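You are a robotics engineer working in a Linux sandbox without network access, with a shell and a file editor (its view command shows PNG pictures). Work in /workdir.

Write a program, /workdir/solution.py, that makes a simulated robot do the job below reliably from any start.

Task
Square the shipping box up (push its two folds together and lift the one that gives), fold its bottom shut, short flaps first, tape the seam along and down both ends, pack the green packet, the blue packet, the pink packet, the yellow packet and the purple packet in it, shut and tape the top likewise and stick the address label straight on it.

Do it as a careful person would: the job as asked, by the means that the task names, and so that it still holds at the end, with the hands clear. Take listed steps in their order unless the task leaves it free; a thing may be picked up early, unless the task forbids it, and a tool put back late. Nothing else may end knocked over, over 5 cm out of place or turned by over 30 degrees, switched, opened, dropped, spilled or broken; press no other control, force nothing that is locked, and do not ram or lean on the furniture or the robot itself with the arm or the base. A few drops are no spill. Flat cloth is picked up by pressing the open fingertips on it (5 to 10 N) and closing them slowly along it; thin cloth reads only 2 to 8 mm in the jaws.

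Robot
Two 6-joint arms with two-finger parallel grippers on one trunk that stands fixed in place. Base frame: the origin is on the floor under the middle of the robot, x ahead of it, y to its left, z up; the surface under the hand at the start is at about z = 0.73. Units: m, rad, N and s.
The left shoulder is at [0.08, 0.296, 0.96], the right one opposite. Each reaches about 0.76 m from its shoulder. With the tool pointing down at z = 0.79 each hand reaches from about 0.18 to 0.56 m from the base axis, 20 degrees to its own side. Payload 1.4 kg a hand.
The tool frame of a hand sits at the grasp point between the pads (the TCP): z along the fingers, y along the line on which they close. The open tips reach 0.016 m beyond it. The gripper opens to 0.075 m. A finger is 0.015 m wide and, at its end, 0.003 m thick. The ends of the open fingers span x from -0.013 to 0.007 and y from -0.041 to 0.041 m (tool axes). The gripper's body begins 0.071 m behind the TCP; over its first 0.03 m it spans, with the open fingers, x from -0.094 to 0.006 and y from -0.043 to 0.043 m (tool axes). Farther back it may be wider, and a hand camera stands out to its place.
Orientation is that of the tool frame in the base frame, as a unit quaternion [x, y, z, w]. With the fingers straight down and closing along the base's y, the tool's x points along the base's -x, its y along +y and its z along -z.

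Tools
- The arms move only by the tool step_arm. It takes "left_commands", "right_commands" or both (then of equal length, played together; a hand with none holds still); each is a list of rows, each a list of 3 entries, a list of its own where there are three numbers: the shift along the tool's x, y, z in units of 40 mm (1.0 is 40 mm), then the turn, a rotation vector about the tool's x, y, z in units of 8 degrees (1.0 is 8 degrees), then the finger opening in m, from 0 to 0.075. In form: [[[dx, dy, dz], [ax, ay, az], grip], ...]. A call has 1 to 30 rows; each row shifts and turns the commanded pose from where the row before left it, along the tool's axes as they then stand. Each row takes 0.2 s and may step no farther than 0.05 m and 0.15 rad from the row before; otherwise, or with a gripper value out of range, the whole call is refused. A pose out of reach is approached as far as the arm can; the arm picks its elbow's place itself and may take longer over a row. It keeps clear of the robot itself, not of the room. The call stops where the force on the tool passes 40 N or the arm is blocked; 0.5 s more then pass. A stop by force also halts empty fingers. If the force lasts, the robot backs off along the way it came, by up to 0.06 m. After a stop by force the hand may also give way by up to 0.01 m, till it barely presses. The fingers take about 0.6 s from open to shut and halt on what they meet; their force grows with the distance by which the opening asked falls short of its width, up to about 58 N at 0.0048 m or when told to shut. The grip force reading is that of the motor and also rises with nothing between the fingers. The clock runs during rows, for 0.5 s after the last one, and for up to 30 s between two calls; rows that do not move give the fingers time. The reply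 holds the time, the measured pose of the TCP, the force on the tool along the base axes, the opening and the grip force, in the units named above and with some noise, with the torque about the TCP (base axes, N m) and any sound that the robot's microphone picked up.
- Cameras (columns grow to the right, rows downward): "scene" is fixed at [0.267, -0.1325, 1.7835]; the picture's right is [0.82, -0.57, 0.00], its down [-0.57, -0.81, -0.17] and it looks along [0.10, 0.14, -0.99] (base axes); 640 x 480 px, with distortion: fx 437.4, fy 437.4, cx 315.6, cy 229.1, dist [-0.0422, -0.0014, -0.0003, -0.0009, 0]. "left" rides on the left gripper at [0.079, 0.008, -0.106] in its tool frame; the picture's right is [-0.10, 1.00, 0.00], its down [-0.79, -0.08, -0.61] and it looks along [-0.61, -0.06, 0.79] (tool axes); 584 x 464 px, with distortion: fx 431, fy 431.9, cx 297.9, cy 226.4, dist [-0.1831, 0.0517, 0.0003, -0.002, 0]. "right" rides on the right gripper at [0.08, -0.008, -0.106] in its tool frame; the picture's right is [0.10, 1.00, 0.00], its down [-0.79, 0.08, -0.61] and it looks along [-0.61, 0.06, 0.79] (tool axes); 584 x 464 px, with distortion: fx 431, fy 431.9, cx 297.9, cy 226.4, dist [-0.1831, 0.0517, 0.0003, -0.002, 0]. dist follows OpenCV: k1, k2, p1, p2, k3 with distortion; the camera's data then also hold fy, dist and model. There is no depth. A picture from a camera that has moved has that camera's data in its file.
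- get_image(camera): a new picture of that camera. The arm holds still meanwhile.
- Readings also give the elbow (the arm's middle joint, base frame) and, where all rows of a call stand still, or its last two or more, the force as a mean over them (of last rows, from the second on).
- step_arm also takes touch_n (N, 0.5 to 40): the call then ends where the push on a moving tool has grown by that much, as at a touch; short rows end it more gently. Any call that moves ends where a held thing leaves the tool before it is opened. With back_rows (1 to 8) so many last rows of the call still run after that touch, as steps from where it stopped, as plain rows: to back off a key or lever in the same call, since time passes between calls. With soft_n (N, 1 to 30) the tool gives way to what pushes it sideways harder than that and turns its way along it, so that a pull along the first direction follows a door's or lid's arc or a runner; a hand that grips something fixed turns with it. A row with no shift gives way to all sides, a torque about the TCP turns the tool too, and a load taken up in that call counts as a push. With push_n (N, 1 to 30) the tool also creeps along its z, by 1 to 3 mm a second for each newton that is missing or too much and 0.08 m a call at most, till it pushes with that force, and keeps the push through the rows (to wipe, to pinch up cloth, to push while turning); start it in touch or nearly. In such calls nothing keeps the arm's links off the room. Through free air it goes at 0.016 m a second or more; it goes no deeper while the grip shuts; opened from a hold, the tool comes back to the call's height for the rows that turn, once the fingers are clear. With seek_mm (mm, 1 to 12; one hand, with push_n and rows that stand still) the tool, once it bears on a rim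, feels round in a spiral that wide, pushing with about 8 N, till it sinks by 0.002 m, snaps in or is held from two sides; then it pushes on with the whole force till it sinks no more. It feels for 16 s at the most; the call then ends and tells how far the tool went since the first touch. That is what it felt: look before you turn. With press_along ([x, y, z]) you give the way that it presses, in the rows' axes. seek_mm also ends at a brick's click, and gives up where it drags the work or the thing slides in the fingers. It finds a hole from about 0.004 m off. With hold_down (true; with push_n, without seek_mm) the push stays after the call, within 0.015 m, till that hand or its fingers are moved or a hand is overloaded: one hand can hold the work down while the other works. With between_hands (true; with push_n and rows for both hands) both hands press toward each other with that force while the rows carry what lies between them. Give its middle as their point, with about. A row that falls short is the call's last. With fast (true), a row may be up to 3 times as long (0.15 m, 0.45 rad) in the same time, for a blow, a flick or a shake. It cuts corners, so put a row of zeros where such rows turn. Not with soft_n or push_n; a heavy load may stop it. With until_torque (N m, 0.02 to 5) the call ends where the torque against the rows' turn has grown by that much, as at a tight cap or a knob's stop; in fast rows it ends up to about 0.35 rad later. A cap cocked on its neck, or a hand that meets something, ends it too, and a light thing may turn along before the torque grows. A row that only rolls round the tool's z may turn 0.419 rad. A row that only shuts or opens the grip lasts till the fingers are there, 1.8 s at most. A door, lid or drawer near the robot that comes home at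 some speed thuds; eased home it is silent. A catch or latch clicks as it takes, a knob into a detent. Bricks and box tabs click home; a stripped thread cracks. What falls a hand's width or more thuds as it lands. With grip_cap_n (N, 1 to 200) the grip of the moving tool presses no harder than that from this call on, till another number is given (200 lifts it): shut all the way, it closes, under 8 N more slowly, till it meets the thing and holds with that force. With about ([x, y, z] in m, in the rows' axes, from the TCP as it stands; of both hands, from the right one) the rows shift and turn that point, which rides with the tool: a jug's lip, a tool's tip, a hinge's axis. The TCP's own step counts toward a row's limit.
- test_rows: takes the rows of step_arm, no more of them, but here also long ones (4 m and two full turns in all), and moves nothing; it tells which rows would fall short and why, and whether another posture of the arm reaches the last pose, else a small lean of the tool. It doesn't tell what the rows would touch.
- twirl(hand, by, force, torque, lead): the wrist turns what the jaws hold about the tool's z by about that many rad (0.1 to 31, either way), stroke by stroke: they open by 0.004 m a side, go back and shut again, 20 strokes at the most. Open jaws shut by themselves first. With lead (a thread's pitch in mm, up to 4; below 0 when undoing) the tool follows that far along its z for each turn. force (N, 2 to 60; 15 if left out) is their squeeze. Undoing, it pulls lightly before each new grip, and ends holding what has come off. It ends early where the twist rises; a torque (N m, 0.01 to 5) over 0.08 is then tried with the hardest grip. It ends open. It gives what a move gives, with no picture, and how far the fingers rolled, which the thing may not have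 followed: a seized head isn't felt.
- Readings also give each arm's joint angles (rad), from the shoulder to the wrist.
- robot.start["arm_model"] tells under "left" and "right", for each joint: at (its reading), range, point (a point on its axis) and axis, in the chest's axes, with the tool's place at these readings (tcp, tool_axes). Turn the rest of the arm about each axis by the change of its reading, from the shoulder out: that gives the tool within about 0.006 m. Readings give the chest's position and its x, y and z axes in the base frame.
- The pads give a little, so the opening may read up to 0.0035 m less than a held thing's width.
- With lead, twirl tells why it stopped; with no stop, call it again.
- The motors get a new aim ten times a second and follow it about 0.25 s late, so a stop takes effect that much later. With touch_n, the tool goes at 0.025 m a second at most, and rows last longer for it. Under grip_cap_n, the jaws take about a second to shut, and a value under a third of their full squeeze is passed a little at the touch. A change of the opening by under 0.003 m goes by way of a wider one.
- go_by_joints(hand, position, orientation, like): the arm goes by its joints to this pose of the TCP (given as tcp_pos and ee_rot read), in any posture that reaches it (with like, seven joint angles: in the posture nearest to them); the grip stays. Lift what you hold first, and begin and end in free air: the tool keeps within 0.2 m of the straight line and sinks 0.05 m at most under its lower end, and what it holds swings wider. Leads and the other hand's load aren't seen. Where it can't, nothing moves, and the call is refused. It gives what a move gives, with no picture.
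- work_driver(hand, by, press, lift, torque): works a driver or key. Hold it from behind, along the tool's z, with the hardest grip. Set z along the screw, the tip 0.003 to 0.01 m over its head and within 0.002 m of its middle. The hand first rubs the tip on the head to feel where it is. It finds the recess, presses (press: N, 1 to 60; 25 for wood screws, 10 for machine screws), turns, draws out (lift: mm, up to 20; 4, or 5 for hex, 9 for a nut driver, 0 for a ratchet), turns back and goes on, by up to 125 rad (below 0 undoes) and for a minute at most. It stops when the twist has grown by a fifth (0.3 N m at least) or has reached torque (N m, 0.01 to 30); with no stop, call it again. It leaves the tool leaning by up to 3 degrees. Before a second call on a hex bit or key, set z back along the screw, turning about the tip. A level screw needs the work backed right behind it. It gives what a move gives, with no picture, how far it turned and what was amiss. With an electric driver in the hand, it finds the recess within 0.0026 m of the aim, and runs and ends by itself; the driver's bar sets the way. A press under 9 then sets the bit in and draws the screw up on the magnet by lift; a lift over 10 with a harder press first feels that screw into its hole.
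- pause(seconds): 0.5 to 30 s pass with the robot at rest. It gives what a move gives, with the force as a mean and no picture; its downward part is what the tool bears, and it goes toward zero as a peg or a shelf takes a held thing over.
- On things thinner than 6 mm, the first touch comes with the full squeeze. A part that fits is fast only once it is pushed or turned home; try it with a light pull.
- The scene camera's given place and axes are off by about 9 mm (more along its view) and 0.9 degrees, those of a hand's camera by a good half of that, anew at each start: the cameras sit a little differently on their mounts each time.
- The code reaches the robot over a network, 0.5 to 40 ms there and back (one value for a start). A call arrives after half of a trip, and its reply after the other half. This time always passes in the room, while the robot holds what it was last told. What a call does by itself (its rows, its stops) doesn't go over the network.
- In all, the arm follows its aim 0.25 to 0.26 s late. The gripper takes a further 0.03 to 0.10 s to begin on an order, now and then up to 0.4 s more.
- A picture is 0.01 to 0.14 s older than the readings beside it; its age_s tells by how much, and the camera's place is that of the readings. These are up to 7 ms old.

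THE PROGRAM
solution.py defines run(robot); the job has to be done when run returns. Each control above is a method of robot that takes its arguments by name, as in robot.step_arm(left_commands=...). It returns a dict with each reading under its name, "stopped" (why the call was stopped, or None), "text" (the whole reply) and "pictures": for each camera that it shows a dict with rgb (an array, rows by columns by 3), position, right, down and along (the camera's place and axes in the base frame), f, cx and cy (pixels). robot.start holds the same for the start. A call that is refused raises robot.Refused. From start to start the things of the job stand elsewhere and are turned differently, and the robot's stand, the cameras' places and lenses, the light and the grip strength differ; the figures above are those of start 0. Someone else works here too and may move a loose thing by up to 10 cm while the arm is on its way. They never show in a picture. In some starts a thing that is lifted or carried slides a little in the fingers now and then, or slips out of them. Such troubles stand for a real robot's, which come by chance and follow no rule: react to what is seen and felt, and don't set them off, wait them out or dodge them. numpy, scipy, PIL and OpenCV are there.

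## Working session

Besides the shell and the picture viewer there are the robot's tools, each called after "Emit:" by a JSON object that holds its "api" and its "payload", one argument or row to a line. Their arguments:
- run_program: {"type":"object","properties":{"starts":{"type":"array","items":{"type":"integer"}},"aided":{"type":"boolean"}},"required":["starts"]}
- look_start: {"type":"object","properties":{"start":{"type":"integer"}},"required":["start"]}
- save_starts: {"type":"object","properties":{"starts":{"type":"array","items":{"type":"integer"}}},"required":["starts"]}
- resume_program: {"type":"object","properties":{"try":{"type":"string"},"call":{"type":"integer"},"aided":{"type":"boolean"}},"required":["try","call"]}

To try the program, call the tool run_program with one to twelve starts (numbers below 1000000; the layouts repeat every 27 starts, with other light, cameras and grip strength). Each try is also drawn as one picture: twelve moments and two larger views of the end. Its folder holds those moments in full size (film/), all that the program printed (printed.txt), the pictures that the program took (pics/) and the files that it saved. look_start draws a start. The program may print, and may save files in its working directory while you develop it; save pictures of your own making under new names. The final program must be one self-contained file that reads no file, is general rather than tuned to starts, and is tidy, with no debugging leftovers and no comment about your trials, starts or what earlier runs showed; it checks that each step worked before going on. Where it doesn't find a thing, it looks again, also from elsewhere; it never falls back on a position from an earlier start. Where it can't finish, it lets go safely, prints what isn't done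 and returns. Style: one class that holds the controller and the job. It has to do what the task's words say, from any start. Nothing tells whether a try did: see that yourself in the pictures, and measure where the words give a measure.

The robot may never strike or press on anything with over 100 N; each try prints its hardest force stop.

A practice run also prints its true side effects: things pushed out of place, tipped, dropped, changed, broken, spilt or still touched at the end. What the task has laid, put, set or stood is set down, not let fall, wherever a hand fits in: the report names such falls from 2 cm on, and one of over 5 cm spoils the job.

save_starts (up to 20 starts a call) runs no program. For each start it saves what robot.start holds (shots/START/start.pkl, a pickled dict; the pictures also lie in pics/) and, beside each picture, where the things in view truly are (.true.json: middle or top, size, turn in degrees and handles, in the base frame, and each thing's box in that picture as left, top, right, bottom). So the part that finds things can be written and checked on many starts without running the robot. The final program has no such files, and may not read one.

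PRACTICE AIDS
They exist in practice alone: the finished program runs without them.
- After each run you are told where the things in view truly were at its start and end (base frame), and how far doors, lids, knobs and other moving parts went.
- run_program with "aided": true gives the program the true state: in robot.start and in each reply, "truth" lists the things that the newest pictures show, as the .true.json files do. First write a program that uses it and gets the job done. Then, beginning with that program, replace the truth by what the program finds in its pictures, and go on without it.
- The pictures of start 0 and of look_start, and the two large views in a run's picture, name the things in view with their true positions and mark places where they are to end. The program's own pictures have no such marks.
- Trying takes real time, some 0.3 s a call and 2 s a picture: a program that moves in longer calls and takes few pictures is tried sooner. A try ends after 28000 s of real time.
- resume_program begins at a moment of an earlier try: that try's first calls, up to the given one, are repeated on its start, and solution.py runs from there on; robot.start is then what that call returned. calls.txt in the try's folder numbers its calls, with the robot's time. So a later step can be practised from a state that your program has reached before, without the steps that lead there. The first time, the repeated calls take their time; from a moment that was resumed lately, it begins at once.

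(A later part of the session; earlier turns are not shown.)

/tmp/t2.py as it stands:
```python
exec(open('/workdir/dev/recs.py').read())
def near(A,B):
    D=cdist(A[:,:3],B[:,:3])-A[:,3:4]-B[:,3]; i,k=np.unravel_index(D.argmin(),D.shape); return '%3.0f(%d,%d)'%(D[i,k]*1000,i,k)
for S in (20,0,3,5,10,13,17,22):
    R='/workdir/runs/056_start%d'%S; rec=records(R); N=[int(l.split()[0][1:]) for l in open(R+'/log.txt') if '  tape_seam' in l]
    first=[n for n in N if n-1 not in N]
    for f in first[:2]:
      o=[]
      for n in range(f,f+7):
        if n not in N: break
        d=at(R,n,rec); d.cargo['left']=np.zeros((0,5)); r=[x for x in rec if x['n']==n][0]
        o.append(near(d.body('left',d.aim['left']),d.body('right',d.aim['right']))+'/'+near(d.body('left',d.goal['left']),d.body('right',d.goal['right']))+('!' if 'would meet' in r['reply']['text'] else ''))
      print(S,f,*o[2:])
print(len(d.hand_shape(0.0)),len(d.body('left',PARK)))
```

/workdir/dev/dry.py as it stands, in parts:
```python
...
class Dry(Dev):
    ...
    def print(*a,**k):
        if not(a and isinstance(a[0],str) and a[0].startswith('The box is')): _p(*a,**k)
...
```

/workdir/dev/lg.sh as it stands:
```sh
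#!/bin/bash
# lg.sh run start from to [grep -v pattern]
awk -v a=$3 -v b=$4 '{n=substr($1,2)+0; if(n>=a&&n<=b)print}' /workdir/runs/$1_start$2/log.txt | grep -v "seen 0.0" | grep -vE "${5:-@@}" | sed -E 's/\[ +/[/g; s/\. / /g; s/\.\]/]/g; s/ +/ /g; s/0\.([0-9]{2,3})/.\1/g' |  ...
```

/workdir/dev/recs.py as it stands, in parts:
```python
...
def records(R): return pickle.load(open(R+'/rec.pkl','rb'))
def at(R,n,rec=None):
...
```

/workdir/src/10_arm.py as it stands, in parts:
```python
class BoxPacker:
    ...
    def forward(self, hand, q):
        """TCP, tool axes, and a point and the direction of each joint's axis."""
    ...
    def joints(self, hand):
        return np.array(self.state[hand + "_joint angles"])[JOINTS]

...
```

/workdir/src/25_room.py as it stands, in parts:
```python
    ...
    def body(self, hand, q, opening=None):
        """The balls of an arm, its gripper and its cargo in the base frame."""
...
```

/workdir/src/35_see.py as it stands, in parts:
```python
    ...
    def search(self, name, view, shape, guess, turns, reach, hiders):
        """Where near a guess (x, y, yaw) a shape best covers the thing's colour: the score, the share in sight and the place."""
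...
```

```bash
cd /workdir; sed -i "s/near(d.body('left',d.aim\['left'\]),d.body('right',d.aim\['right'\]))+'\/'+near(d.body('left',d.goal\['left'\]),d.body('right',d.goal\['right'\]))/near(d.body('left',d.aim['left']-d.offset['left']),d.body('right',d.aim['right']-d.offset['right']))+'\/'+near(d.body('left',d.aim['left']-d.offset['left']),d.body('right',d.joints('right')-d.offset['right']))/; s/o\[2:\]/o[4:6]/" /tmp/t2.py; python3 /tmp/t2.py; dev/lg.sh 056 24 140 178 'see (pink|purple|label|gun|green|blue|yellow)' | cut -c1-200 | head -70
```

```text
20 161  23(5,166)/ 38(13,166)   8(5,167)/ 21(13,167)!
20 198  23(5,166)/ 38(21,166)   8(5,167)/ 21(13,167)!
0 176  47(5,165)/ 61(5,165)  35(5,166)/ 41(5,166)
0 357  46(5,165)/ 58(5,165)  34(7,165)/ 37(5,166)
3 206  63(5,165)/ 76(5,165)  47(5,166)/ 55(5,166)
3 443  42(5,165)/ 57(5,165)  31(5,166)/ 35(5,166)
5 151  47(5,165)/ 54(5,166)  38(5,166)/ 39(5,167)
5 186  44(5,165)/ 50(5,166)  38(5,166)/ 37(5,167)
10 150  44(5,165)/ 46(5,165)  40(1,166)/ 36(5,166)
13 263  46(5,166)/ 53(5,166)  32(1,167)/ 31(5,167)
17 152  51(5,165)/ 60(5,165)  39(5,166)/ 41(5,166)
22 149  53(5,166)/ 59(5,166)  40(5,166)/ 41(5,167)
157 174
#140 steer 334.0 |r [.289 .063 .995] e[-3 -0 -1] 0.2d F[-0 -0 1] g2.6/56 
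#140 T box [.38 .149 .866] d[26 75 -0] rot[-0 0 55] skew 90 90 89 0 0
#141 steer 337.1 |r [.231 .098 .994] e[-2 -0 -1] 0.6d F[0 -0 -0] g2.6/56 
#141 T box [.354 .076 .866] d[0 2 -0] rot[-0 0 0] skew 90 90 89 -0 0
#142 steer 338.5 |r [.232 .098 .995] e[-1 -0 -1] 0.3d F[-0 -1 0] g39.4/0 
#142 T box [.354 .076 .866] d[0 2 -0] rot[0 0 0] skew 90 90 89 -0 0
#143 steer 339.6 |r [.232 .097 1.04 ] e[-1 -1 -1] 0.1d F[0 -0 -0] g39.4/0 
#143 T box [.354 .076 .866] d[0 2 -0] rot[0 0 0] skew 90 90 89 -0 0
#144 see box 1 .01 SURE merit 2.22 seen .83 off [-1 0 0] err [-1 -1 0] rot[-0 -0 0] skew 90/90
#144 see box 1 .01 no merit .93 seen .82 off [-36 -13 0] err [-10 60 0] rot[0 -0 54] skew 90/90
#144 see box 1 .01 no merit .84 seen .79 off [-32 -9 0] err [-19 27 0] rot[-0 -0 23] skew 90/90
#144 T box [.355 .075 .866] d[1 1 -0] rot[0 0 -0] skew 90 90 89 -0 0
#144 APPROACH fold_long box right .82 [.08 54 44.27 55 12.03] left .78 [127.14 -3.39 54.37 35.22 17.77 -7.85 39.33 -30 ]
#145 travel 351.1 |r [.481 .011 .991] e[-0 -0 0] 0.3d F[-0 -0 -1] g0.1/43 
#146 travel 353.3 |l [.349 .219 .993] e[0 -2 -4] 0.8d F[-2 2 3] g0.2/43 
#147 see box 1 .01 SURE merit 2.12 seen 1.00 off [0 0 0] err [-1 -1 0] rot[0 -0 0] skew 90/90
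#148 fold_long 358.2 |l [.404 .15 .976] e[9 -9 -1] 2.4d F[0 0 0] g0.2/42 |r [.404 .095 .965] e[-35 19 -9] 6.6d F[-1 -1 1] g0.1/43 
#148 T box [.303 .133 .866] d[-51 59 -0] rot[-0 -0 6] skew 88 90 89 23 9
#148 bend left 52
#148 bend right 65
#149 fold_long 360.4 |l [.415 .146 .925] e[4 3 -5] 2.5d F[0 -0 -3] g0.2/43 |r [.41 .08 .899] e[-17 -14 -32] 7.0d F[-0 0 -1] g0.1/43 
#149 T box [.303 .134 .866] d[-50 60 -0] rot[-0 -0 7] skew 88 98 89 23 9
#149 bend left 92
#149 bend right 114
#150 fold_long 363.5 |r [.401 .062 .889] e[2 -34 -41] 10.4d F[-2 2 -7] g54.4/0 
#150 T box [.302 .136 .866] d[-51 62 -0] rot[-0 -0 6] skew 88 97 89 23 20
#151 back_off 365.5 |l [.413 .161 .955] e[-0 1 -4] 0.9d F[-0 1 1] g0.2/43 
#151 T box [.301 .148 .867] d[-52 73 1] rot[-0 -2 9] skew 88 95 89 23 16
#152 travel 373.7 |l [.285 .145 1.08 ] e[1 -2 -1] 0.2d F[-0 -0 1] g0.2/44 
#153 travel 376.6 |l [.193 .07 1.022] e[1 -0 -2] 0.5d F[-4 1 1] g0.2/43 
#156 see box 2 .01 no merit .94 seen .49 off [-19 34 0] err [34 -50 -1] rot[0 4 -14] skew 90/88
#156 SETBACK the box isn't in sight aim_tape < aim_tape < seal
#156 RECOVER True True
#157 recover 379.7 |l [.194 .069 1.018] e[2 -0 -5] 0.9d F[-3 2 0] g20.0/0 |r [.387 .06 .881] e[2 -2 -1] 0.8d F[-0 0 -1] g62.9/0 
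#157 T box [.299 .161 .868] d[-54 87 1] rot[-0 -5 14] skew 88 94 89 23 12
#158 back_off 381.1 |l [.187 .069 1.027] e[16 -2 -17] 0.5d F[-48 37 10] g20.0/0 left hand out of reach, approached as far as the arm can: row 2 (row 2: the arm would meet the robot's body; short by .0
#158 T box [.299 .162 .868] d[-54 87 1] rot[-0 -5 14] skew 88 94 89 23 12
#159 back_off 382.4 |r [.383 .049 .915] e[-2 0 0] 0.1d F[-0 -1 1] g62.9/0 
#159 T box [.307 .163 .867] d[-46 89 1] rot[-0 -2 15] skew 88 92 89 23 9
#160 travel 383.1 |l [.187 .069 1.027] e[-0 -0 -0] 0.1d F[-0 0 0] g20.0/0 
#161 travel 389.9 |l [.267 .392 1.067] e[0 -1 3] 0.8d F[1 0 -1] g20.0/0 
#162 travel 390.7 |l [.264 0.4 1.074] e[0 -1 2] 0.7d F[-0 0 -0] g20.0/0 
#162 SETBACK in recover no free way for the right arm
#162 RECOVER True False
#163 recover 422.2 |l [.264 .399 1.078] e[0 -1 4] 0.9d F[1 0 -1] g28.0/0 |r [.385 .048 .918] e[0 0 2] 0.2d F[-0 -0 0] g70.5/0 
#163 T box [.314 .168 .867] d[-39 94 0] rot[-0 -1 13] skew 88 90 89 23 9
#164 back_off 423.5 |r [.385 .035 .95 ] e[-0 -0 1] 0.4d F[-0 -0 0] g70.5/0 
#164 T box [.317 .168 .866] d[-36 94 -0] rot[-0 0 13] skew 88 90 89 23 9
#165 travel 424.3 |l [.264 .401 1.073] e[0 0 1] 0.4d F[0 0 -1] g28.0/0 
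#165 SETBACK in recover no free way for the right arm
#165 RECOVER True False
#166 recover 455.8 |l [.264 .402 1.073] e[0 0 -1] 0.4d F[-0 -0 1] g36.1/0 |r [.386 .034 .95 ] e[1 -0 0] 0.3d F[-0 -0 0] g74.7/0 
#166 T box [.317 .168 .866] d[-36 94 -0] rot[-0 0 13] skew 88 90 89 23 9
#167 back_off 457.2 |r [.383 .022 .981] e[-2 0 -1] 0.3d F[-0 -1 1] g74.7/0 
#167 T box [.317 .168 .866] d[-36 94 -0] rot[-0 0 13] skew 88 90 89 23 9
#168 travel 457.9 |l [.264 .402 1.072] e[0 1 0] 0.4d F[0 -0 -0] g36.1/0 
#169 travel 461.5 |r [.255 -.396 1.068] e[-4 1 -0] 0.1d F[1 -0 -1] g74.7/0 
#170 see box 1 .01 no merit .63 seen 1.00 off [-26 43 0] err [10 -51 0] rot[-0 0 -11] skew 90/88
#170 see box 1 .15 SURE merit 1.98 seen .95 off [-34 94 0] err [2 0 0] rot[-0 0 1] skew 90/88
#170 T box [.317 .168 .866] d[-2 -0 -0] rot[0 -0 -1] skew 88 90 89 23 9
#170 SPOT bring_box .77 [.37 .06 29 ] room 1.10 {'right': .84, 'left': .77, 'hold': .93} 23.1s
#170 APPROACH carry_box box left .52 [-78.64 -4.16 39.52] right 1.00 [126.57 -38.42 -40.1 ]
#171 travel 493.1 |l [.264 .325 .926] e[37 72 50] 22.4d F[34 -27 -29] g0.1/43 left hand out of reach, approached as far as the arm can: row 5 (row 5: the arm would meet the robot's body; short by .005
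#172 travel 493.8 |l [.264 .325 .926] e[-0 0 -0] 0.1d F[0 -0 0] g0.1/43 
#173 travel 494.7 |l [.263 .323 .924] e[36 69 48] 21.7d F[32 -26 -28] g0.1/43 left hand out of reach, approached as far as the arm can: row 1 (row 1: the arm would meet the robot's body; short by .022
#174 travel 495.4 |l [.263 .323 .924] e[0 0 0] 0.0d F[0 0 0] g0.1/43 
#175 travel 496.3 |l [.263 .322 .924] e[36 68 48] 21.7d F[32 -26 -26] g0.1/43 left hand out of reach, approached as far as the arm can: row 1 (row 1: the arm would meet the robot's body; short by .034
#176 travel 497.0 |l [.263 .322 .924] e[0 0 0] 0.0d F[0 0 0] g0.1/44 
#177 travel 497.9 |l [.263 .322 .924] e[36 69 48] 21.7d F[32 -26 -27] g0.1/43 left hand out of reach, approached as far as the arm can: row 1 (row 1: the arm would meet the robot's body; short by .034
#177 SETBACK the left arm can't get there travel < travel < approach < approach < carry_box < steer < bring_box < seal
```

```bash
cd /workdir; cat > /tmp/t3.py <<'E'
exec(open('/workdir/dev/recs.py').read())
R='/workdir/runs/056_start24'; rec=records(R)
for n in (153,158,171,177):
    d=at(R,n,rec); q=d.joints('left'); B=d.body('left',q-d.offset['left']); tcp,rot,P,S=d.forward('left',q)
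    print(n,'q',q,'tcp',tcp,'z',rot[:,2],'x',rot[:,0]); print(P.round(3).tolist())
    i=(B[:,0]-B[:,3]).argsort()[:6]; print(' lowest x',[(k,B[k,:4].round(3).tolist()) for k in i[:4]])
    r=np.hypot(B[:,0]-0.06,B[:,1]-0.3)-B[:,3]; r[157:161]=9; r[B[:,2]>1.06]=9; i=r.argsort()[:3]; print(' near root',[(k,round(r[k],3),B[k,:4].round(3).tolist()) for k in i])
print(rec[170]['reply']['text'][:900])
E
python3 /tmp/t3.py; ls runs/056_start24/v015[3-9]* runs/056_start24/v017[0-9]*; sed -n 1,200p src/35_see.py | grep -n "def clear_of_robot" -A16
```

```text
153 q [ 1.71  -0.098  2.374  1.066  2.813 -1.679] tcp [0.195 0.071 1.024] z [ 0.952 -0.068 -0.297] x [ 0.259 -0.333  0.907]
[[0.055, 0.3, 0.956], [0.052, 0.28, 0.956], [0.051, 0.307, 1.219], [0.022, 0.083, 1.106], [0.025, 0.097, 1.033], [0.025, 0.097, 1.033]]
 lowest x [(np.int64(156), [-0.007, 0.1, 1.042, 0.032]), (np.int64(167), [0.022, 0.083, 1.106, 0.04]), (np.int64(170), [0.023, 0.291, 1.241, 0.04]), (np.int64(173), [0.016, 0.039, 1.097, 0.033])]
 near root [(np.int64(113), np.float64(0.15), [0.092, 0.153, 0.979, 0.0]), (np.int64(112), np.float64(0.159), [0.117, 0.151, 0.972, 0.0]), (np.int64(103), np.float64(0.16), [0.099, 0.145, 1.002, 0.0])]
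158 q [ 1.737 -0.07   2.334  1.169  2.806 -1.592] tcp [0.189 0.071 1.029] z [ 0.953 -0.063 -0.296] x [ 0.258 -0.34   0.904]
[[0.055, 0.3, 0.956], [0.052, 0.28, 0.956], [0.05, 0.299, 1.219], [0.014, 0.075, 1.109], [0.019, 0.096, 1.038], [0.019, 0.096, 1.038]]
 lowest x [(np.int64(156), [-0.013, 0.099, 1.047, 0.032]), (np.int64(167), [0.014, 0.075, 1.109, 0.04]), (np.int64(173), [0.008, 0.033, 1.096, 0.033]), (np.int64(172), [0.009, 0.03, 1.018, 0.033])]
 near root [(np.int64(113), np.float64(0.15), [0.086, 0.152, 0.985, 0.0]), (np.int64(112), np.float64(0.158), [0.111, 0.151, 0.977, 0.0]), (np.int64(103), np.float64(0.16), [0.093, 0.144, 1.007, 0.0])]
171 q [-0.525 -0.449  2.464  0.745  1.072  0.075] tcp [0.264 0.326 0.928] z [ 0.539 -0.252 -0.804] x [-0.772 -0.529 -0.353]
[[0.055, 0.3, 0.956], [0.072, 0.31, 0.957], [-0.031, 0.253, 1.192], [0.183, 0.377, 1.145], [0.208, 0.391, 1.077], [0.208, 0.391, 1.077]]
 lowest x [(np.int64(169), [-0.033, 0.281, 1.219, 0.04]), (np.int64(160), [-0.031, 0.253, 1.192, 0.04]), (np.int64(159), [-0.014, 0.263, 1.153, 0.04]), (np.int64(161), [-0.01, 0.266, 1.247, 0.04])]
 near root [(np.int64(145), np.float64(0.05), [0.109, 0.309, 1.009, 0.0]), (np.int64(148), np.float64(0.05), [0.1, 0.33, 0.997, 0.0]), (np.int64(147), np.float64(0.058), [0.113, 0.324, 0.979, 0.0])]
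177 q [-0.522 -0.449  2.475  0.74   1.063  0.079] tcp [0.263 0.323 0.926] z [ 0.537 -0.263 -0.802] x [-0.775 -0.53  -0.345]
[[0.055, 0.3, 0.956], [0.072, 0.31, 0.957], [-0.032, 0.254, 1.192], [0.183, 0.376, 1.143], [0.208, 0.39, 1.074], [0.208, 0.39, 1.074]]
 lowest x [(np.int64(169), [-0.033, 0.282, 1.219, 0.04]), (np.int64(160), [-0.032, 0.254, 1.192, 0.04]), (np.int64(159), [-0.014, 0.263, 1.153, 0.04]), (np.int64(161), [-0.01, 0.267, 1.247, 0.04])]
 near root [(np.int64(148), np.float64(0.048), [0.099, 0.328, 0.995, 0.0]), (np.int64(145), np.float64(0.048), [0.108, 0.308, 1.008, 0.0]), (np.int64(147), np.float64(0.056), [0.112, 0.322, 0.977, 0.0])]
clock: 493.1
left_tcp_pos: [0.268, 0.3254, 0.9272]
left_ee_rot: [-0.237, 0.923, -0.196, 0.233]
left_ft_force: [0.2, -1.5, 1.4]
left_moment: [0.02, 0.13, 0.0]
left_finger_gap: 0.0001
left_finger_force: 43.4
left_joint angles: [-0.525, -0.449, 0.0, 2.464, 0.745, 1.072, 0.075]
left_elbow: [-0.0227, 0.2539, 1.1999]
left hand out of reach, approached as far as the arm can: row 5 (row 5: the arm would meet the robot's body; short by 0.005 m and 0.017 rad)
right_tcp_pos: [0.2644, -0.4015, 1.072]
right_ee_rot: [0.215, 0.925, -0.072, 0.305]
right_ft_force: [1.8, -0.2, 1.7]
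right_moment: [-0.01, -0.02, 0.03]
right_finger_gap: 0.0747
right_finger_force: 0.0
right_joint angles: [-0.461, -0.517, 0.0, 1.913, 1.107, 1.571, -0.005]
right_elbow: [-0.0422, -0.2512, 1.1905]
left joints allow a turn about the tool's z of: [0.0, -2.094]
chest position: [-0.0002, -0.0003, 0.9601]
chest axes: [[1.0, 0.0, 0.0],
runs/056_start24/v0155_left.png
runs/056_start24/v0156_scene.png
runs/056_start24/v0170_scene.png
```

```bash
cd /workdir; cat src/35_see.py
```

```text
    # ---------------------------------------------------------------- finding outlines

    @staticmethod
    def sample(image, pixels):
        pixels = pixels.astype(np.float32)
        return cv2.remap(image, pixels[..., 0], pixels[..., 1], cv2.INTER_LINEAR)

    def plan(self, view, image, height):
        """An image of a view as it falls on a level plane."""
        return self.sample(image, self.project(view, np.stack(np.broadcast_arrays(PLAN_X[:, None], PLAN_Y, height), -1)))

    @staticmethod
    def colours(view):
        """For each pixel the logarithms of red and of blue over green, and of blue."""
        if "colours" not in view:
            logs = np.log(cv2.GaussianBlur(view["rgb"].astype(np.float32), (0, 0), 0.7) + 5)
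            view["colours"] = np.dstack([logs[..., ::2] - logs[..., 1:2], logs[..., 2]])
        return view["colours"]

    def table_grey(self, views):
        """The commonest greyish colour on the table in a camera's views."""
        middle = (np.abs(PLAN_X - 0.5) < 0.22)[:, None] & (np.abs(PLAN_Y - 0.17) < 0.42)
        seen = np.vstack([self.plan(view, self.colours(view), TABLE)[middle & (self.plan(view, view["clear"], TABLE) == 255)]
                          for view in views])
        grey = np.array([0.05, -0.02])
        for radius in (0.15, 0.1, 0.06, 0.04):
            grey = np.median(seen[np.linalg.norm(seen[:, :2] - grey[:2], axis=1) < radius], 0)
        return grey.astype(np.float32)

    def likeness(self, view, name):
        """How much each pixel looks like a thing, from 0 to 1."""
        colours = self.colours(view) - self.grey[view["name"]]
        if name == "label":
            return np.clip(0.35 + colours[..., 2] / 0.8, 0, 1)
        size = np.hypot(*HUES[name])
        u, v = np.float32(HUES[name] / size)
        along, off = colours[..., 0] * u + colours[..., 1] * v, np.abs(colours[..., 0] * v - colours[..., 1] * u)
        return np.float32(np.clip(1.5 * along / size - 0.5, 0, 1) * np.clip(2 - off / (0.02 + 0.17 * np.abs(along)), 0, 1))

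    @staticmethod
    def cover(view, blocks, height):
        """The cells of a plan that blocks cover in a view."""
        cells, eye = np.zeros((len(PLAN_X), len(PLAN_Y)), np.uint8), view["place"]
        for centre, rot, half in blocks:
            corners = centre + (CORNERS * half) @ rot.T - eye
            flat = eye + corners * (height - eye[2]) / np.minimum(corners[:, 2:], -0.01)
            polygon = np.round((flat[:, 1::-1] - [PLAN_Y[0], PLAN_X[0]]) / CELL * 8).astype(np.int32)
            cv2.fillConvexPoly(cells, cv2.convexHull(polygon), 1, shift=3)
        return cells

    def in_sight(self, view, hiders, height):
        """The cells of a plan that neither the robot nor anything higher hides."""
        higher = [block for block in hiders if block[0][2] + np.abs(block[1][2]) @ block[2] > height + 0.01]
        return np.float32((self.plan(view, view["clear"], height) == 255) & (self.cover(view, higher, height) == 0))

    def search(self, name, view, shape, guess, turns, reach, hiders):
        """Where near a guess (x, y, yaw) a shape best covers the thing's colour: the score, the share in sight and the place."""
        height = np.mean([centre[2] for centre, _, _ in shape(*guess)])
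        known = self.in_sight(view, hiders, height)
        seen = self.plan(view, self.likeness(view, name), height) * known
        for turns, reach, doubt in ((turns, reach, 0.0), (np.arange(-9, 10, 3), 0.03, 0.004)):
            found = []
            near = (np.hypot(PLAN_X[:, None] - guess[0], PLAN_Y - guess[1]) <= reach).astype(np.uint8)
            row, column = int((guess[0] - PLAN_X[0]) / CELL), int((guess[1] - PLAN_Y[0]) / CELL)
            for turned in turns:
                inside = self.cover(view, shape(guess[0], guess[1], guess[2] + turned), height)
                ring = cv2.dilate(inside, np.ones((7, 7), np.uint8)) - inside
                ring[row, column] |= 1 - inside[row, column]
                left, top, width, depth = cv2.boundingRect(inside + ring)
                window = np.s_[top:top + depth, left:left + width]
                total = partial(cv2.filter2D, ddepth=-1, anchor=(column - left, row - top), borderType=cv2.BORDER_CONSTANT)
                scores = total(seen - 0.35 * known, kernel=np.float32(inside[window])) - total(seen, kernel=np.float32(ring[window]))
                _, score, _, (k, i) = cv2.minMaxLoc(scores, near)
                found.append((score / (0.65 * inside.sum() + 1) - doubt * abs(turned),
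                              (guess[0] + (i - row) * CELL, guess[1] + (k - column) * CELL, guess[2] + turned)))
            score, guess = max(found)
        inside = self.cover(view, shape(*guess), height)
        return score, (known * inside).sum() / max(inside.sum(), 1), np.array(guess)

    @staticmethod
    def first_hit(eye, points, blocks):
        """How far along the way from the eye to each point the nearest block begins; infinite where there is none."""
        centres, rots, halves = blocks
        start, way = (eye - centres)[:, None] @ rots, (points - eye) @ rots + 1e-12
        ends = np.array([(sign * halves[:, None] - start) / way for sign in (1, -1)])
        enter, leave = ends.min(0).max(-1), ends.max(0).min(-1)
        return np.where((enter < leave) & (leave > 0), enter, np.inf).min(0)

    @staticmethod
    def edge_points(blocks, spacing=0.007):
        """Points along the edges of blocks, and the edges' directions."""
        points, directions = [], []
        for centre, rot, half in blocks:
            for axis in range(3):
                count = int(2 * half[axis] / spacing + 0.5)
                shares = np.eye(3)[axis] * ((2 * np.arange(count) + 1) / max(count, 1))[:, None]
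                points.append(centre + ((CORNERS[CORNERS[:, axis] < 0, None] + shares) * half).reshape(-1, 3) @ rot.T)
                directions.append(np.tile(rot[:, axis], (4 * count, 1)))
        return np.vstack(points), np.vstack(directions)

    def find_edges(self, name, view, points, directions, blocks, hiders, reach):
        """Of the points on the outline in a view: their indices, the outward directions, and how far out the true edge lies."""
        eye, sides = view["place"], cross(directions, points - view["place"])
        sides /= np.linalg.norm(sides, axis=1)[:, None]
        covered = [np.isfinite(self.first_hit(eye, points + sides * offset, blocks)) for offset in (-0.0002, 0.0002)]
        sides *= np.where(covered[0], 1, -1)[:, None]
        index = np.flatnonzero(covered[0] != covered[1])
        step = np.linalg.norm(points.mean(0) - eye) / self.lens[view["name"]][0][0, 0] / 2
        offsets = step * np.arange(-int(reach / step) - 7, int(reach / step) + 8)
        if len(index):
            index = index[np.isinf(self.first_hit(eye, points[index] + sides[index] * 0.004, blocks))]
        if len(index):
            index = index[(self.first_hit(eye, points[index], hiders) > 0.99) & (
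                self.sample(view["clear"], self.project(view, points[index, None] + sides[index, None] * offsets[::4, None])) == 255).all(1)]
        if not len(index):
            return index, sides[index], np.zeros(0), np.zeros(0)
        pixels = self.project(view, points[index, None] + sides[index, None] * offsets[:, None])
        sums = np.cumsum(self.sample(self.likeness(view, name), pixels), 1)
        within = (sums[:, 5:-5] - sums[:, :-10]) / 5
        drop = np.maximum(within - (sums[:, 10:] - sums[:, 5:-5]) / 5, 0)
        rgb = self.sample(view["rgb"].astype(np.float32), pixels)
        slope = np.linalg.norm(rgb[:, 7:-3] - rgb[:, 4:-6], axis=2)
        merit = (drop + 0.1 * within) * slope * np.exp(-0.5 * (offsets[5:-5] / reach) ** 2)
        best, rows = np.clip(merit.argmax(1), 1, merit.shape[1] - 2), np.arange(len(index))
        before, peak, after = (slope[rows, best + k] for k in (-1, 0, 1))
        nudge = np.clip((after - before) / np.maximum(2 * (2 * peak - before - after), 1e-3), -1, 1)
        weights = np.maximum(np.clip(4 * drop[rows, best] - 0.6, 0, 1), 0.5 * within[rows, best] * (peak > 25))
        return index, sides[index], offsets[best + 5] + step * (0.5 + nudge), weights

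    def fit(self, name, views, shape, guess, spread, hiders):
        """Adjust the values of a shape till its outline lies on the thing's edges. Returns them and the share that does."""
        values, spread = np.array(guess, float), np.array(spread, float)
        for reach in (0.016, 0.011, 0.007, 0.005, 0.004):
            blocks = shape(*values)
            points, directions = self.edge_points(blocks)
            moves = np.stack([self.edge_points(shape(*values + step))[0] - points for step in np.diag(spread) / 100], -1) * 100
            index, sides, offsets, weights = (np.concatenate(part) for part in zip(
                *[self.find_edges(name, view, points, directions, stack(blocks), stack(hiders), reach) for view in views]))
            jac, step = np.einsum("ni,nik->nk", sides, moves[index]), np.zeros(len(values))
            for scale in np.array([1.0, 0.6, 0.4, 0.3, 0.3]) * reach:
                trust = weights / (1 + ((offsets - jac @ step) / scale) ** 2) ** 2 / 0.003 ** 2
                step = np.linalg.solve(jac.T * trust @ jac + np.eye(len(step)), jac.T * trust @ offsets + (guess - values) / spread)
            values = values + step * spread
        return values, (weights * (np.abs(offsets - jac @ step) < 0.0025)).sum() / max(len(index), 20)
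```

```bash
cd /workdir; dev/lg.sh 056 3 70 100 'see (pink|purple|label|gun|green|blue|yellow)|travel|back_off|recover' | cut -c1-160 | head -22; echo; dev/lg.sh 056 10 144 197 'see (pink|purple|label|gun|green|blue|yellow)|travel|back_off|recover|lay_gun' | sed -E 's/T box .*skew/T/' | cut -c1-170 | head -62
```

```text
#71 T box [.408 .155 .735] d[0 0 -1] rot[1 0 -0] skew 2 0 0 0 0 gun slip [-2 4 -1]
#72 lay_gun 118.3 |l [.415 .649 .77 ] e[-3 3 1] 0.5d F[1 -0 -1] g21.9/57 
#72 T box [.408 .155 .735] d[0 0 -1] rot[1 0 -0] skew 2 0 0 0 0 gun slip [-2 4 -1]
#73 lay_gun 119.9 |l [.416 .648 .754] e[-2 3 4] 0.6d F[0 -0 -2] g21.9/58 
#73 T box [.408 .155 .735] d[0 0 -1] rot[1 0 -0] skew 2 0 0 0 0 gun slip [-2 4 -2]
#74 lay_gun 120.8 |l [.416 .649 .754] e[-3 2 3] 0.5d F[0 -0 -2] g21.9/58 
#74 T box [.408 .155 .735] d[0 0 -1] rot[1 0 -0] skew 2 0 0 0 0
#75 lay_gun 123.1 |l [.415 .649 .755] e[-3 3 3] 0.6d F[1 -0 -2] g49.7/0 
#75 T box [.408 .155 .735] d[0 0 -1] rot[1 0 -0] skew 2 0 0 0 0
#76 lay_gun 124.7 |l [.418 .644 .82 ] e[-1 -2 -2] 0.5d F[-0 -0 1] g49.7/0 
#76 T box [.408 .155 .735] d[0 0 -1] rot[1 0 -0] skew 2 0 0 0 0
#76 APPROACH slide_flat box left 1.00 [-.03 -.04 15 0 0 ] right 1.00 [-.03 -.28 15 20 0 ]
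#79 see box 1 .01 SURE merit 2.80 seen .44 off [-0 30 0] err [-0 30 -1] rot[-0 0 0] skew 2/2
#79 SETBACK not where it was: box confirm < approach < approach < slide_flat < lay_out < square < stand_on_top
#79 RECOVER True False
#80 T box [.408 .155 .737] d[0 -30 1] rot[0 -0 -0] skew 2 0 -0 0 0
#81 T box [.408 .155 .737] d[0 -30 1] rot[0 -0 -0] skew 2 0 -0 0 0
#82 T box [.408 .155 .737] d[0 -30 1] rot[0 -0 -0] skew 2 0 -0 0 0
#85 see box 1 .01 SURE merit 2.89 seen 1.00 off [1 -30 0] err [-0 -0 1] rot[-1 -0 0] skew 2/2
#85 T box [.408 .155 .735] d[0 0 -1] rot[1 0 -0] skew 2 0 -0 0 0 bl[49 -195 8] -2/0 pi[-94 -221 5] -80/0
#85 APPROACH slide_flat box left 1.00 [-.03 -.04 15 0 0 ] right 1.00 [-.03 -.28 15 20 0 ]
#88 see box 1 .01 SURE merit 2.81 seen .45 off [-1 31 0] err [-1 30 -1] rot[-0 0 0] skew 2/2

#145 GUNPIC lifted
#145 T 90 90 90 90 90 gun slip [-3 -1 -3]
#149 T 90 90 90 90 90 gun slip [-3 3 -1]
#150 tape_seam 356.7 |l [.252 .003 1.061] e[0 -1 1] 0.6d F[0 -1 -1] g21.8/51 
#150 T 90 90 90 90 90 gun slip [-2 0 -1] roller [-149 -2 -54]
#151 tape_seam 358.7 |l [.266 .014 1.059] e[3 3 -1] 0.9d F[7 0 -1] g21.8/51 
#151 T 90 90 90 90 90 gun slip [-3 4 -1] roller [-129 1 -56]
#152 tape_seam 360.7 |l [.266 .015 1.097] e[3 4 -1] 1.0d F[6 2 -0] g21.8/52 heard: rip
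#152 T 90 90 90 90 90 gun slip [-4 5 -2] roller [-128 1 -17]
#153 tape_seam 363.4 |l [.292 .03 1.133] e[1 -0 4] 1.0d F[-0 -0 -1] g21.8/51 
#153 T 90 90 90 90 90 gun slip [-3 1 -1] roller [-100 -4 18]
#154 tape_seam 365.1 |l [.289 .03 1.124] e[-1 0 -3] 0.7d F[1 -1 -6] g21.8/51 heard: rip
#154 T 90 90 90 90 90 gun slip [-6 -1 -3] roller [-105 2 9]
#155 tape_seam 366.7 |l [.322 .051 1.125] e[-3 -2 -2] 1.4d F[0 1 -6] g21.8/51 
#155 T 90 90 90 90 90 gun slip [-5 0 -3] roller [-68 1 10]
#156 tape_seam 370.6 |r [.405 .023 .928] e[0 -0 -1] 0.5d F[-0 -0 -13] g0.0/36 
#156 T 90 90 90 90 90 gun slip [-5 1 -2] roller [-67 2 9]
#157 tape_seam 377.1 |l [.554 .208 1.095] e[-1 -0 3] 1.0d F[3 -0 -5] g21.8/51 heard: snap, rip
#157 T 90 90 90 90 90 gun slip [-6 -0 -3] roller [75 -0 9]
#158 tape_seam 378.4 |l [.584 .227 1.08 ] e[-0 -1 2] 2.4d F[2 0 -4] g21.8/51 
#158 T 90 90 90 90 90 gun slip [-6 -1 -3] roller [90 -1 9]
#159 tape_seam 379.8 |l [.602 .24 1.079] e[0 -1 1] 1.8d F[3 0 -4] g21.8/51 heard: snap
#159 T 90 90 90 90 90 gun slip [-5 -1 -3] roller [110 -0 9]
#160 tape_seam 382.5 |l [.63 .259 1.053] e[0 0 3] 1.5d F[-1 0 -2] g21.8/51 
#160 T 90 90 90 90 90 gun slip [-4 -4 -2] roller [143 -1 -16]
#161 tape_seam 384.0 |l [.624 .253 1.047] e[-2 -3 -2] 1.6d F[-6 -2 -3] g21.8/51 heard: rip
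#161 T 90 90 90 90 90 gun slip [-7 -6 -1] roller [128 0 -15]
#162 tape_seam 385.9 |l [.624 .253 1.016] e[-3 -3 5] 1.5d F[-6 -2 -2] g21.8/51 
#162 T 90 90 90 90 90 gun slip [-9 -4 -1] roller [128 1 -47]
#163 tape_seam 388.7 |l [.567 .217 1.058] e[-0 1 6] 0.8d F[-2 -2 -3] g21.8/51 heard: rip, snap
#163 T 90 90 90 90 90 gun slip [-5 -5 -1] roller [136 -1 -49]
#164 tape_seam 390.6 |l [.583 .229 1.131] e[-1 1 8] 2.2d F[-0 -0 -2] g21.8/51 
#164 T 90 90 90 90 90 gun slip [-4 -3 -3] roller [161 -1 21]
#165 tape_seam 392.5 |r [.402 .025 .948] e[-3 2 -3] 1.1d F[0 -1 0] g0.0/36 
#165 T 90 90 90 90 90 gun slip [-5 -3 -3] roller [161 -1 21]
#165 SETBACK the tape has a gap tape_seam < seal
#165 RECOVER True False
#166 T 90 90 90 90 90 gun slip [-4 -2 -3]
#167 T 90 90 90 90 90 gun slip [-3 -4 -4]
#168 T 90 90 90 90 90 gun slip [-3 -3 -4]
#172 T gun slip [-2 -2 -6]
#173 T gun slip [-1 -2 -6]
#174 T gun slip [-2 -1 -5]
#179 see box 1 .01 SURE merit 2.40 seen 1.00 off [-1 1 0] err [0 -0 0] rot[-0 0 -0] skew 90/90
#179 T 90 90 90 90 90
#179 APPROACH fold_long box right .61 [.07 49.25 42 87.73 19.54] left .80 [113.58 -21.58 56.72 59.5 2.47 14.61 14.65 12.52]
#182 see box 1 .01 no merit 1.25 seen .62 off [-48 7 0] err [-47 6 0] rot[-0 0 11] skew 90/90
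#182 see box 1 .15 no merit 1.13 seen .59 off [-22 1 0] err [-22 1 0] rot[-0 0 -24] skew 90/90
#182 SETBACK not where it was: box confirm < approach < approach < fold_long < seal
#182 RECOVER True False
#183 T 90 90 90 90 90
#184 T 90 90 90 90 90
#185 T 90 90 90 90 90
#188 see box 1 .01 SURE merit 2.42 seen 1.00 off [0 -0 0] err [0 -1 0] rot[-0 0 -0] skew 90/90
#188 T 90 90 90 90 90
#188 APPROACH fold_long box right .60 [.07 49.12 42 77.84 16.79] left .80 [10.04 -3.01 47.97 38.14 -9.37 -4.54 37.97 3.57]
#191 see box 1 .01 no merit 1.45 seen .58 off [-35 -25 0] err [-34 -25 0] rot[-0 0 0] skew 90/90
#191 see box 1 .15 no merit 1.33 seen .62 off [-22 -1 0] err [-22 -1 0] rot[-0 0 -23] skew 90/90
#191 SETBACK not where it was: box confirm < approach < approach < fold_long < seal
#191 RECOVER True False
#192 T 90 90 90 90 90
#193 T 90 90 90 90 90
```

```bash
cd /workdir; cat > dev/tapes.py <<'E'
import sys,re,glob
for R in sorted(glob.glob('/workdir/runs/%s_start*'%sys.argv[1])):
    L=open(R+'/log.txt').read().split('\n'); out=[]; last=-9
    for i,l in enumerate(L):
        if '  tape_seam' in l and '|l' in l:
            n=int(l.split()[0][1:]); h=l.split('heard:')[1] if 'heard:' in l else ''
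            h=''.join(w.strip()[0] for w in h.split(',') if w.strip()); m=re.search(r'gun slip \[(.*?)\] roller \[(.*?)\]',L[i+1])
            if n>last+2: out.append('\n  %s #%d'%(R[-7:],n)); k=0
            k+=1; last=n
            if m:
                s,r=[[int(float(x)) for x in g.split()] for g in m.groups()]
                out.append('%s%s'%(h or '-','(%d,%d,%d|%d,%d,%d)'%(*r,*s) if k in(3,6,7,12) else ''))
            else: out.append(h or '-')
    print(*out,end='')
print()
E
python3 dev/tapes.py 056; python3 dev/tapes.py 055
```

```text
  _start0 #176 - - r(-127,-1,-13|-6,3,2) - r r(-67,-1,7|-7,-1,2) rrrr(72,-1,7|-6,0,2) r r - r r(132,-2,-50|-10,-4,3) s - 
  _start0 #357 - r r(-127,1,-15|-4,4,2) - r r(-72,0,10|-6,-1,1) rrrr(65,3,8|-6,1,1) - r - r r(131,-1,-48|-8,-3,3) srs -
  start10 #150 - - r(-128,1,-17|-4,5,-2) - r -(-68,1,10|-5,0,-3) sr(75,0,9|-6,0,-3) - s - r -(128,1,-47|-9,-4,-1) rs -
  start13 #263 - - rr(-127,-2,-17|-3,3,-1) - r r(-68,1,9|-5,1,-2) rrrr(70,0,9|-2,2,-1) r r - r r(133,-3,-46|-5,-2,2) s -
  start17 #152 - - rr(-127,-1,-15|-4,4,4) - r r(-69,1,9|-5,0,3) rrrr(71,1,9|-5,0,2) r r - r r(132,-1,-51|-8,-4,3) s -
  start20 #161 - r r(-134,-3,-10|-3,-1,4) - r r(-83,1,11|-3,-1,3) 
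  start20 #198 - r r(-133,-6,-12|-2,-1,3) - r r(-87,-2,12|-3,-2,3) 
  start20 #235 - - -(-132,-3,-11|0,-1,-4) - - -(-80,-1,13|-2,-1,-5) 
  start20 #284 - r r(-131,-7,-9|0,-1,6) - r r(-84,-3,12|-3,-1,5) 
  start20 #320 - - r(-123,-4,-10|-1,-1,4) - r r(-74,-2,11|-3,-2,3) 
  start20 #357 - r r(-133,-5,-11|-4,-1,6) - r r(-88,-1,10|-5,-2,6)
  start22 #149 - - rr(-125,-2,-19|-3,-1,2) - r r(-66,2,9|-5,-2,1) rrr(69,1,11|-2,0,1) r r - r r(132,1,-50|-5,-4,3) s -
  _start3 #206 - r r(-130,0,-17|-10,3,5) - r r(-69,4,2|-11,-1,4) rrrr(78,-1,5|-10,0,3) r r - - rr(125,0,-45|-11,-3,5) s - 
  _start3 #443 - r r(-126,-3,-11|-9,3,4) - r r(-68,8,4|-11,0,4) rrrr(75,1,6|-10,0,2) r r - r -(131,-1,-39|-11,-3,5) rs -
  _start5 #151 - - -(-132,-2,-18|-2,1,-5) - - -(-68,-1,12|-2,0,-5) 
  _start5 #186 - r r(-128,0,-17|-3,1,2) - r r(-69,1,10|-4,-1,2) rrrr(66,2,11|-2,0,1) - r - r r(137,0,-53|-5,-4,2) s - 
  _start5 #383 - - -(-133,-2,-14|-1,3,-5) - - -(-70,-1,11|-3,-2,-5) 
  _start5 #418 - r r(-134,-3,-12|3,1,6) - r r(-69,-5,15|1,-1,4) rrr(63,-1,14|2,1,4) r r - r r(132,-4,-41|-1,-4,7) srs -

  _start0 #125 - - -(-123,-1,-48|-3,3,-1) - - r(-123,-2,-25|-4,4,0) -(-123,-2,-17|-4,3,0) - - - - r(-97,1,8|-6,-1,-1) - r - - r - - r - r - r - - r - r - r - r - r - r - - - - r - - r r - s -
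  start17 #118 - - -(-126,-1,-44|-1,3,4) - - -(-126,0,-21|-1,3,3) -(-126,0,-15|-2,2,3) - - - - -(-101,-1,11|-3,-2,2) - - - - - 
  start17 #163 - - r(-130,-1,-46|-4,2,2) - - -(-130,-1,-23|-5,2,1) r(-129,-1,-15|-5,3,1) - - - - r(-106,0,9|-5,-3,1) - r - - r - r - r - - r - r - - r - - - - - - - - - s - - - - - - - - - - 
  start17 #318 - - -(-130,2,-50|-3,2,0) - r -(-130,3,-27|-2,3,0) r(-130,2,-18|-3,2,0) - - - - r(-104,0,9|-5,-2,-1) - r - r - r - - r - r - - r - r - r - r - r - - r - - - - r - - - - - s -
  start22 #116 - - -(-89,8,-44|-16,-3,-65) - - -(-88,5,-16|-15,-3,-64) -(-87,7,-10|-15,-3,-65) - - - - -(-86,40,-35|-15,-2,-64) 
  start22 #172 - - r(-124,-2,-45|-6,-1,1) - - r(-125,-2,-22|-7,-2,1) -(-124,-2,-14|-7,-1,1) - - - - r(-100,4,6|-8,-4,0) - - r - - r - r - - r - r - r - r - r - r - r - - - 
  start22 #245 - - -(-128,-2,-45|-5,-1,9) - - -(-128,-3,-21|-4,-1,10) -(-128,-3,-12|-3,-1,10) - - - - -(-102,3,8|-6,-4,10) - - - - - 
  start22 #296 - r -(-125,-1,-44|-6,-1,-1) r - -(-125,-3,-20|-6,-2,0) r(-125,-3,-14|-6,-2,-1) - - - - r(-101,3,6|-8,-4,0) - - r - - r - r - - r - r - r - r - r - r - r - r - 
  start22 #369 - r -(-129,-2,-45|-5,-1,0) r - r(-129,-2,-22|-6,-1,0) -(-129,-2,-15|-5,-1,0) - - - - r(-105,3,6|-8,-4,-1) - - r - r - - r - r - r - - r - r - r - r - r - - r -
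  _start9 #138 - - r(-125,0,-48|-4,3,4) - - -(-125,-1,-22|-5,3,3) r(-125,-1,-14|-5,3,3) - - - - r(-99,0,8|-6,0,3) - r - r - - r - r - - r - r - r - - r r - r - - r - - - - r - - r - - s - 
  _start9 #710 r r -(-100,-2,16|-4,1,3) r r rrrr(70,1,9|-3,1,1) r(87,1,9|-4,1,1) r - r r srs(142,1,-49|-4,-3,3) -
```

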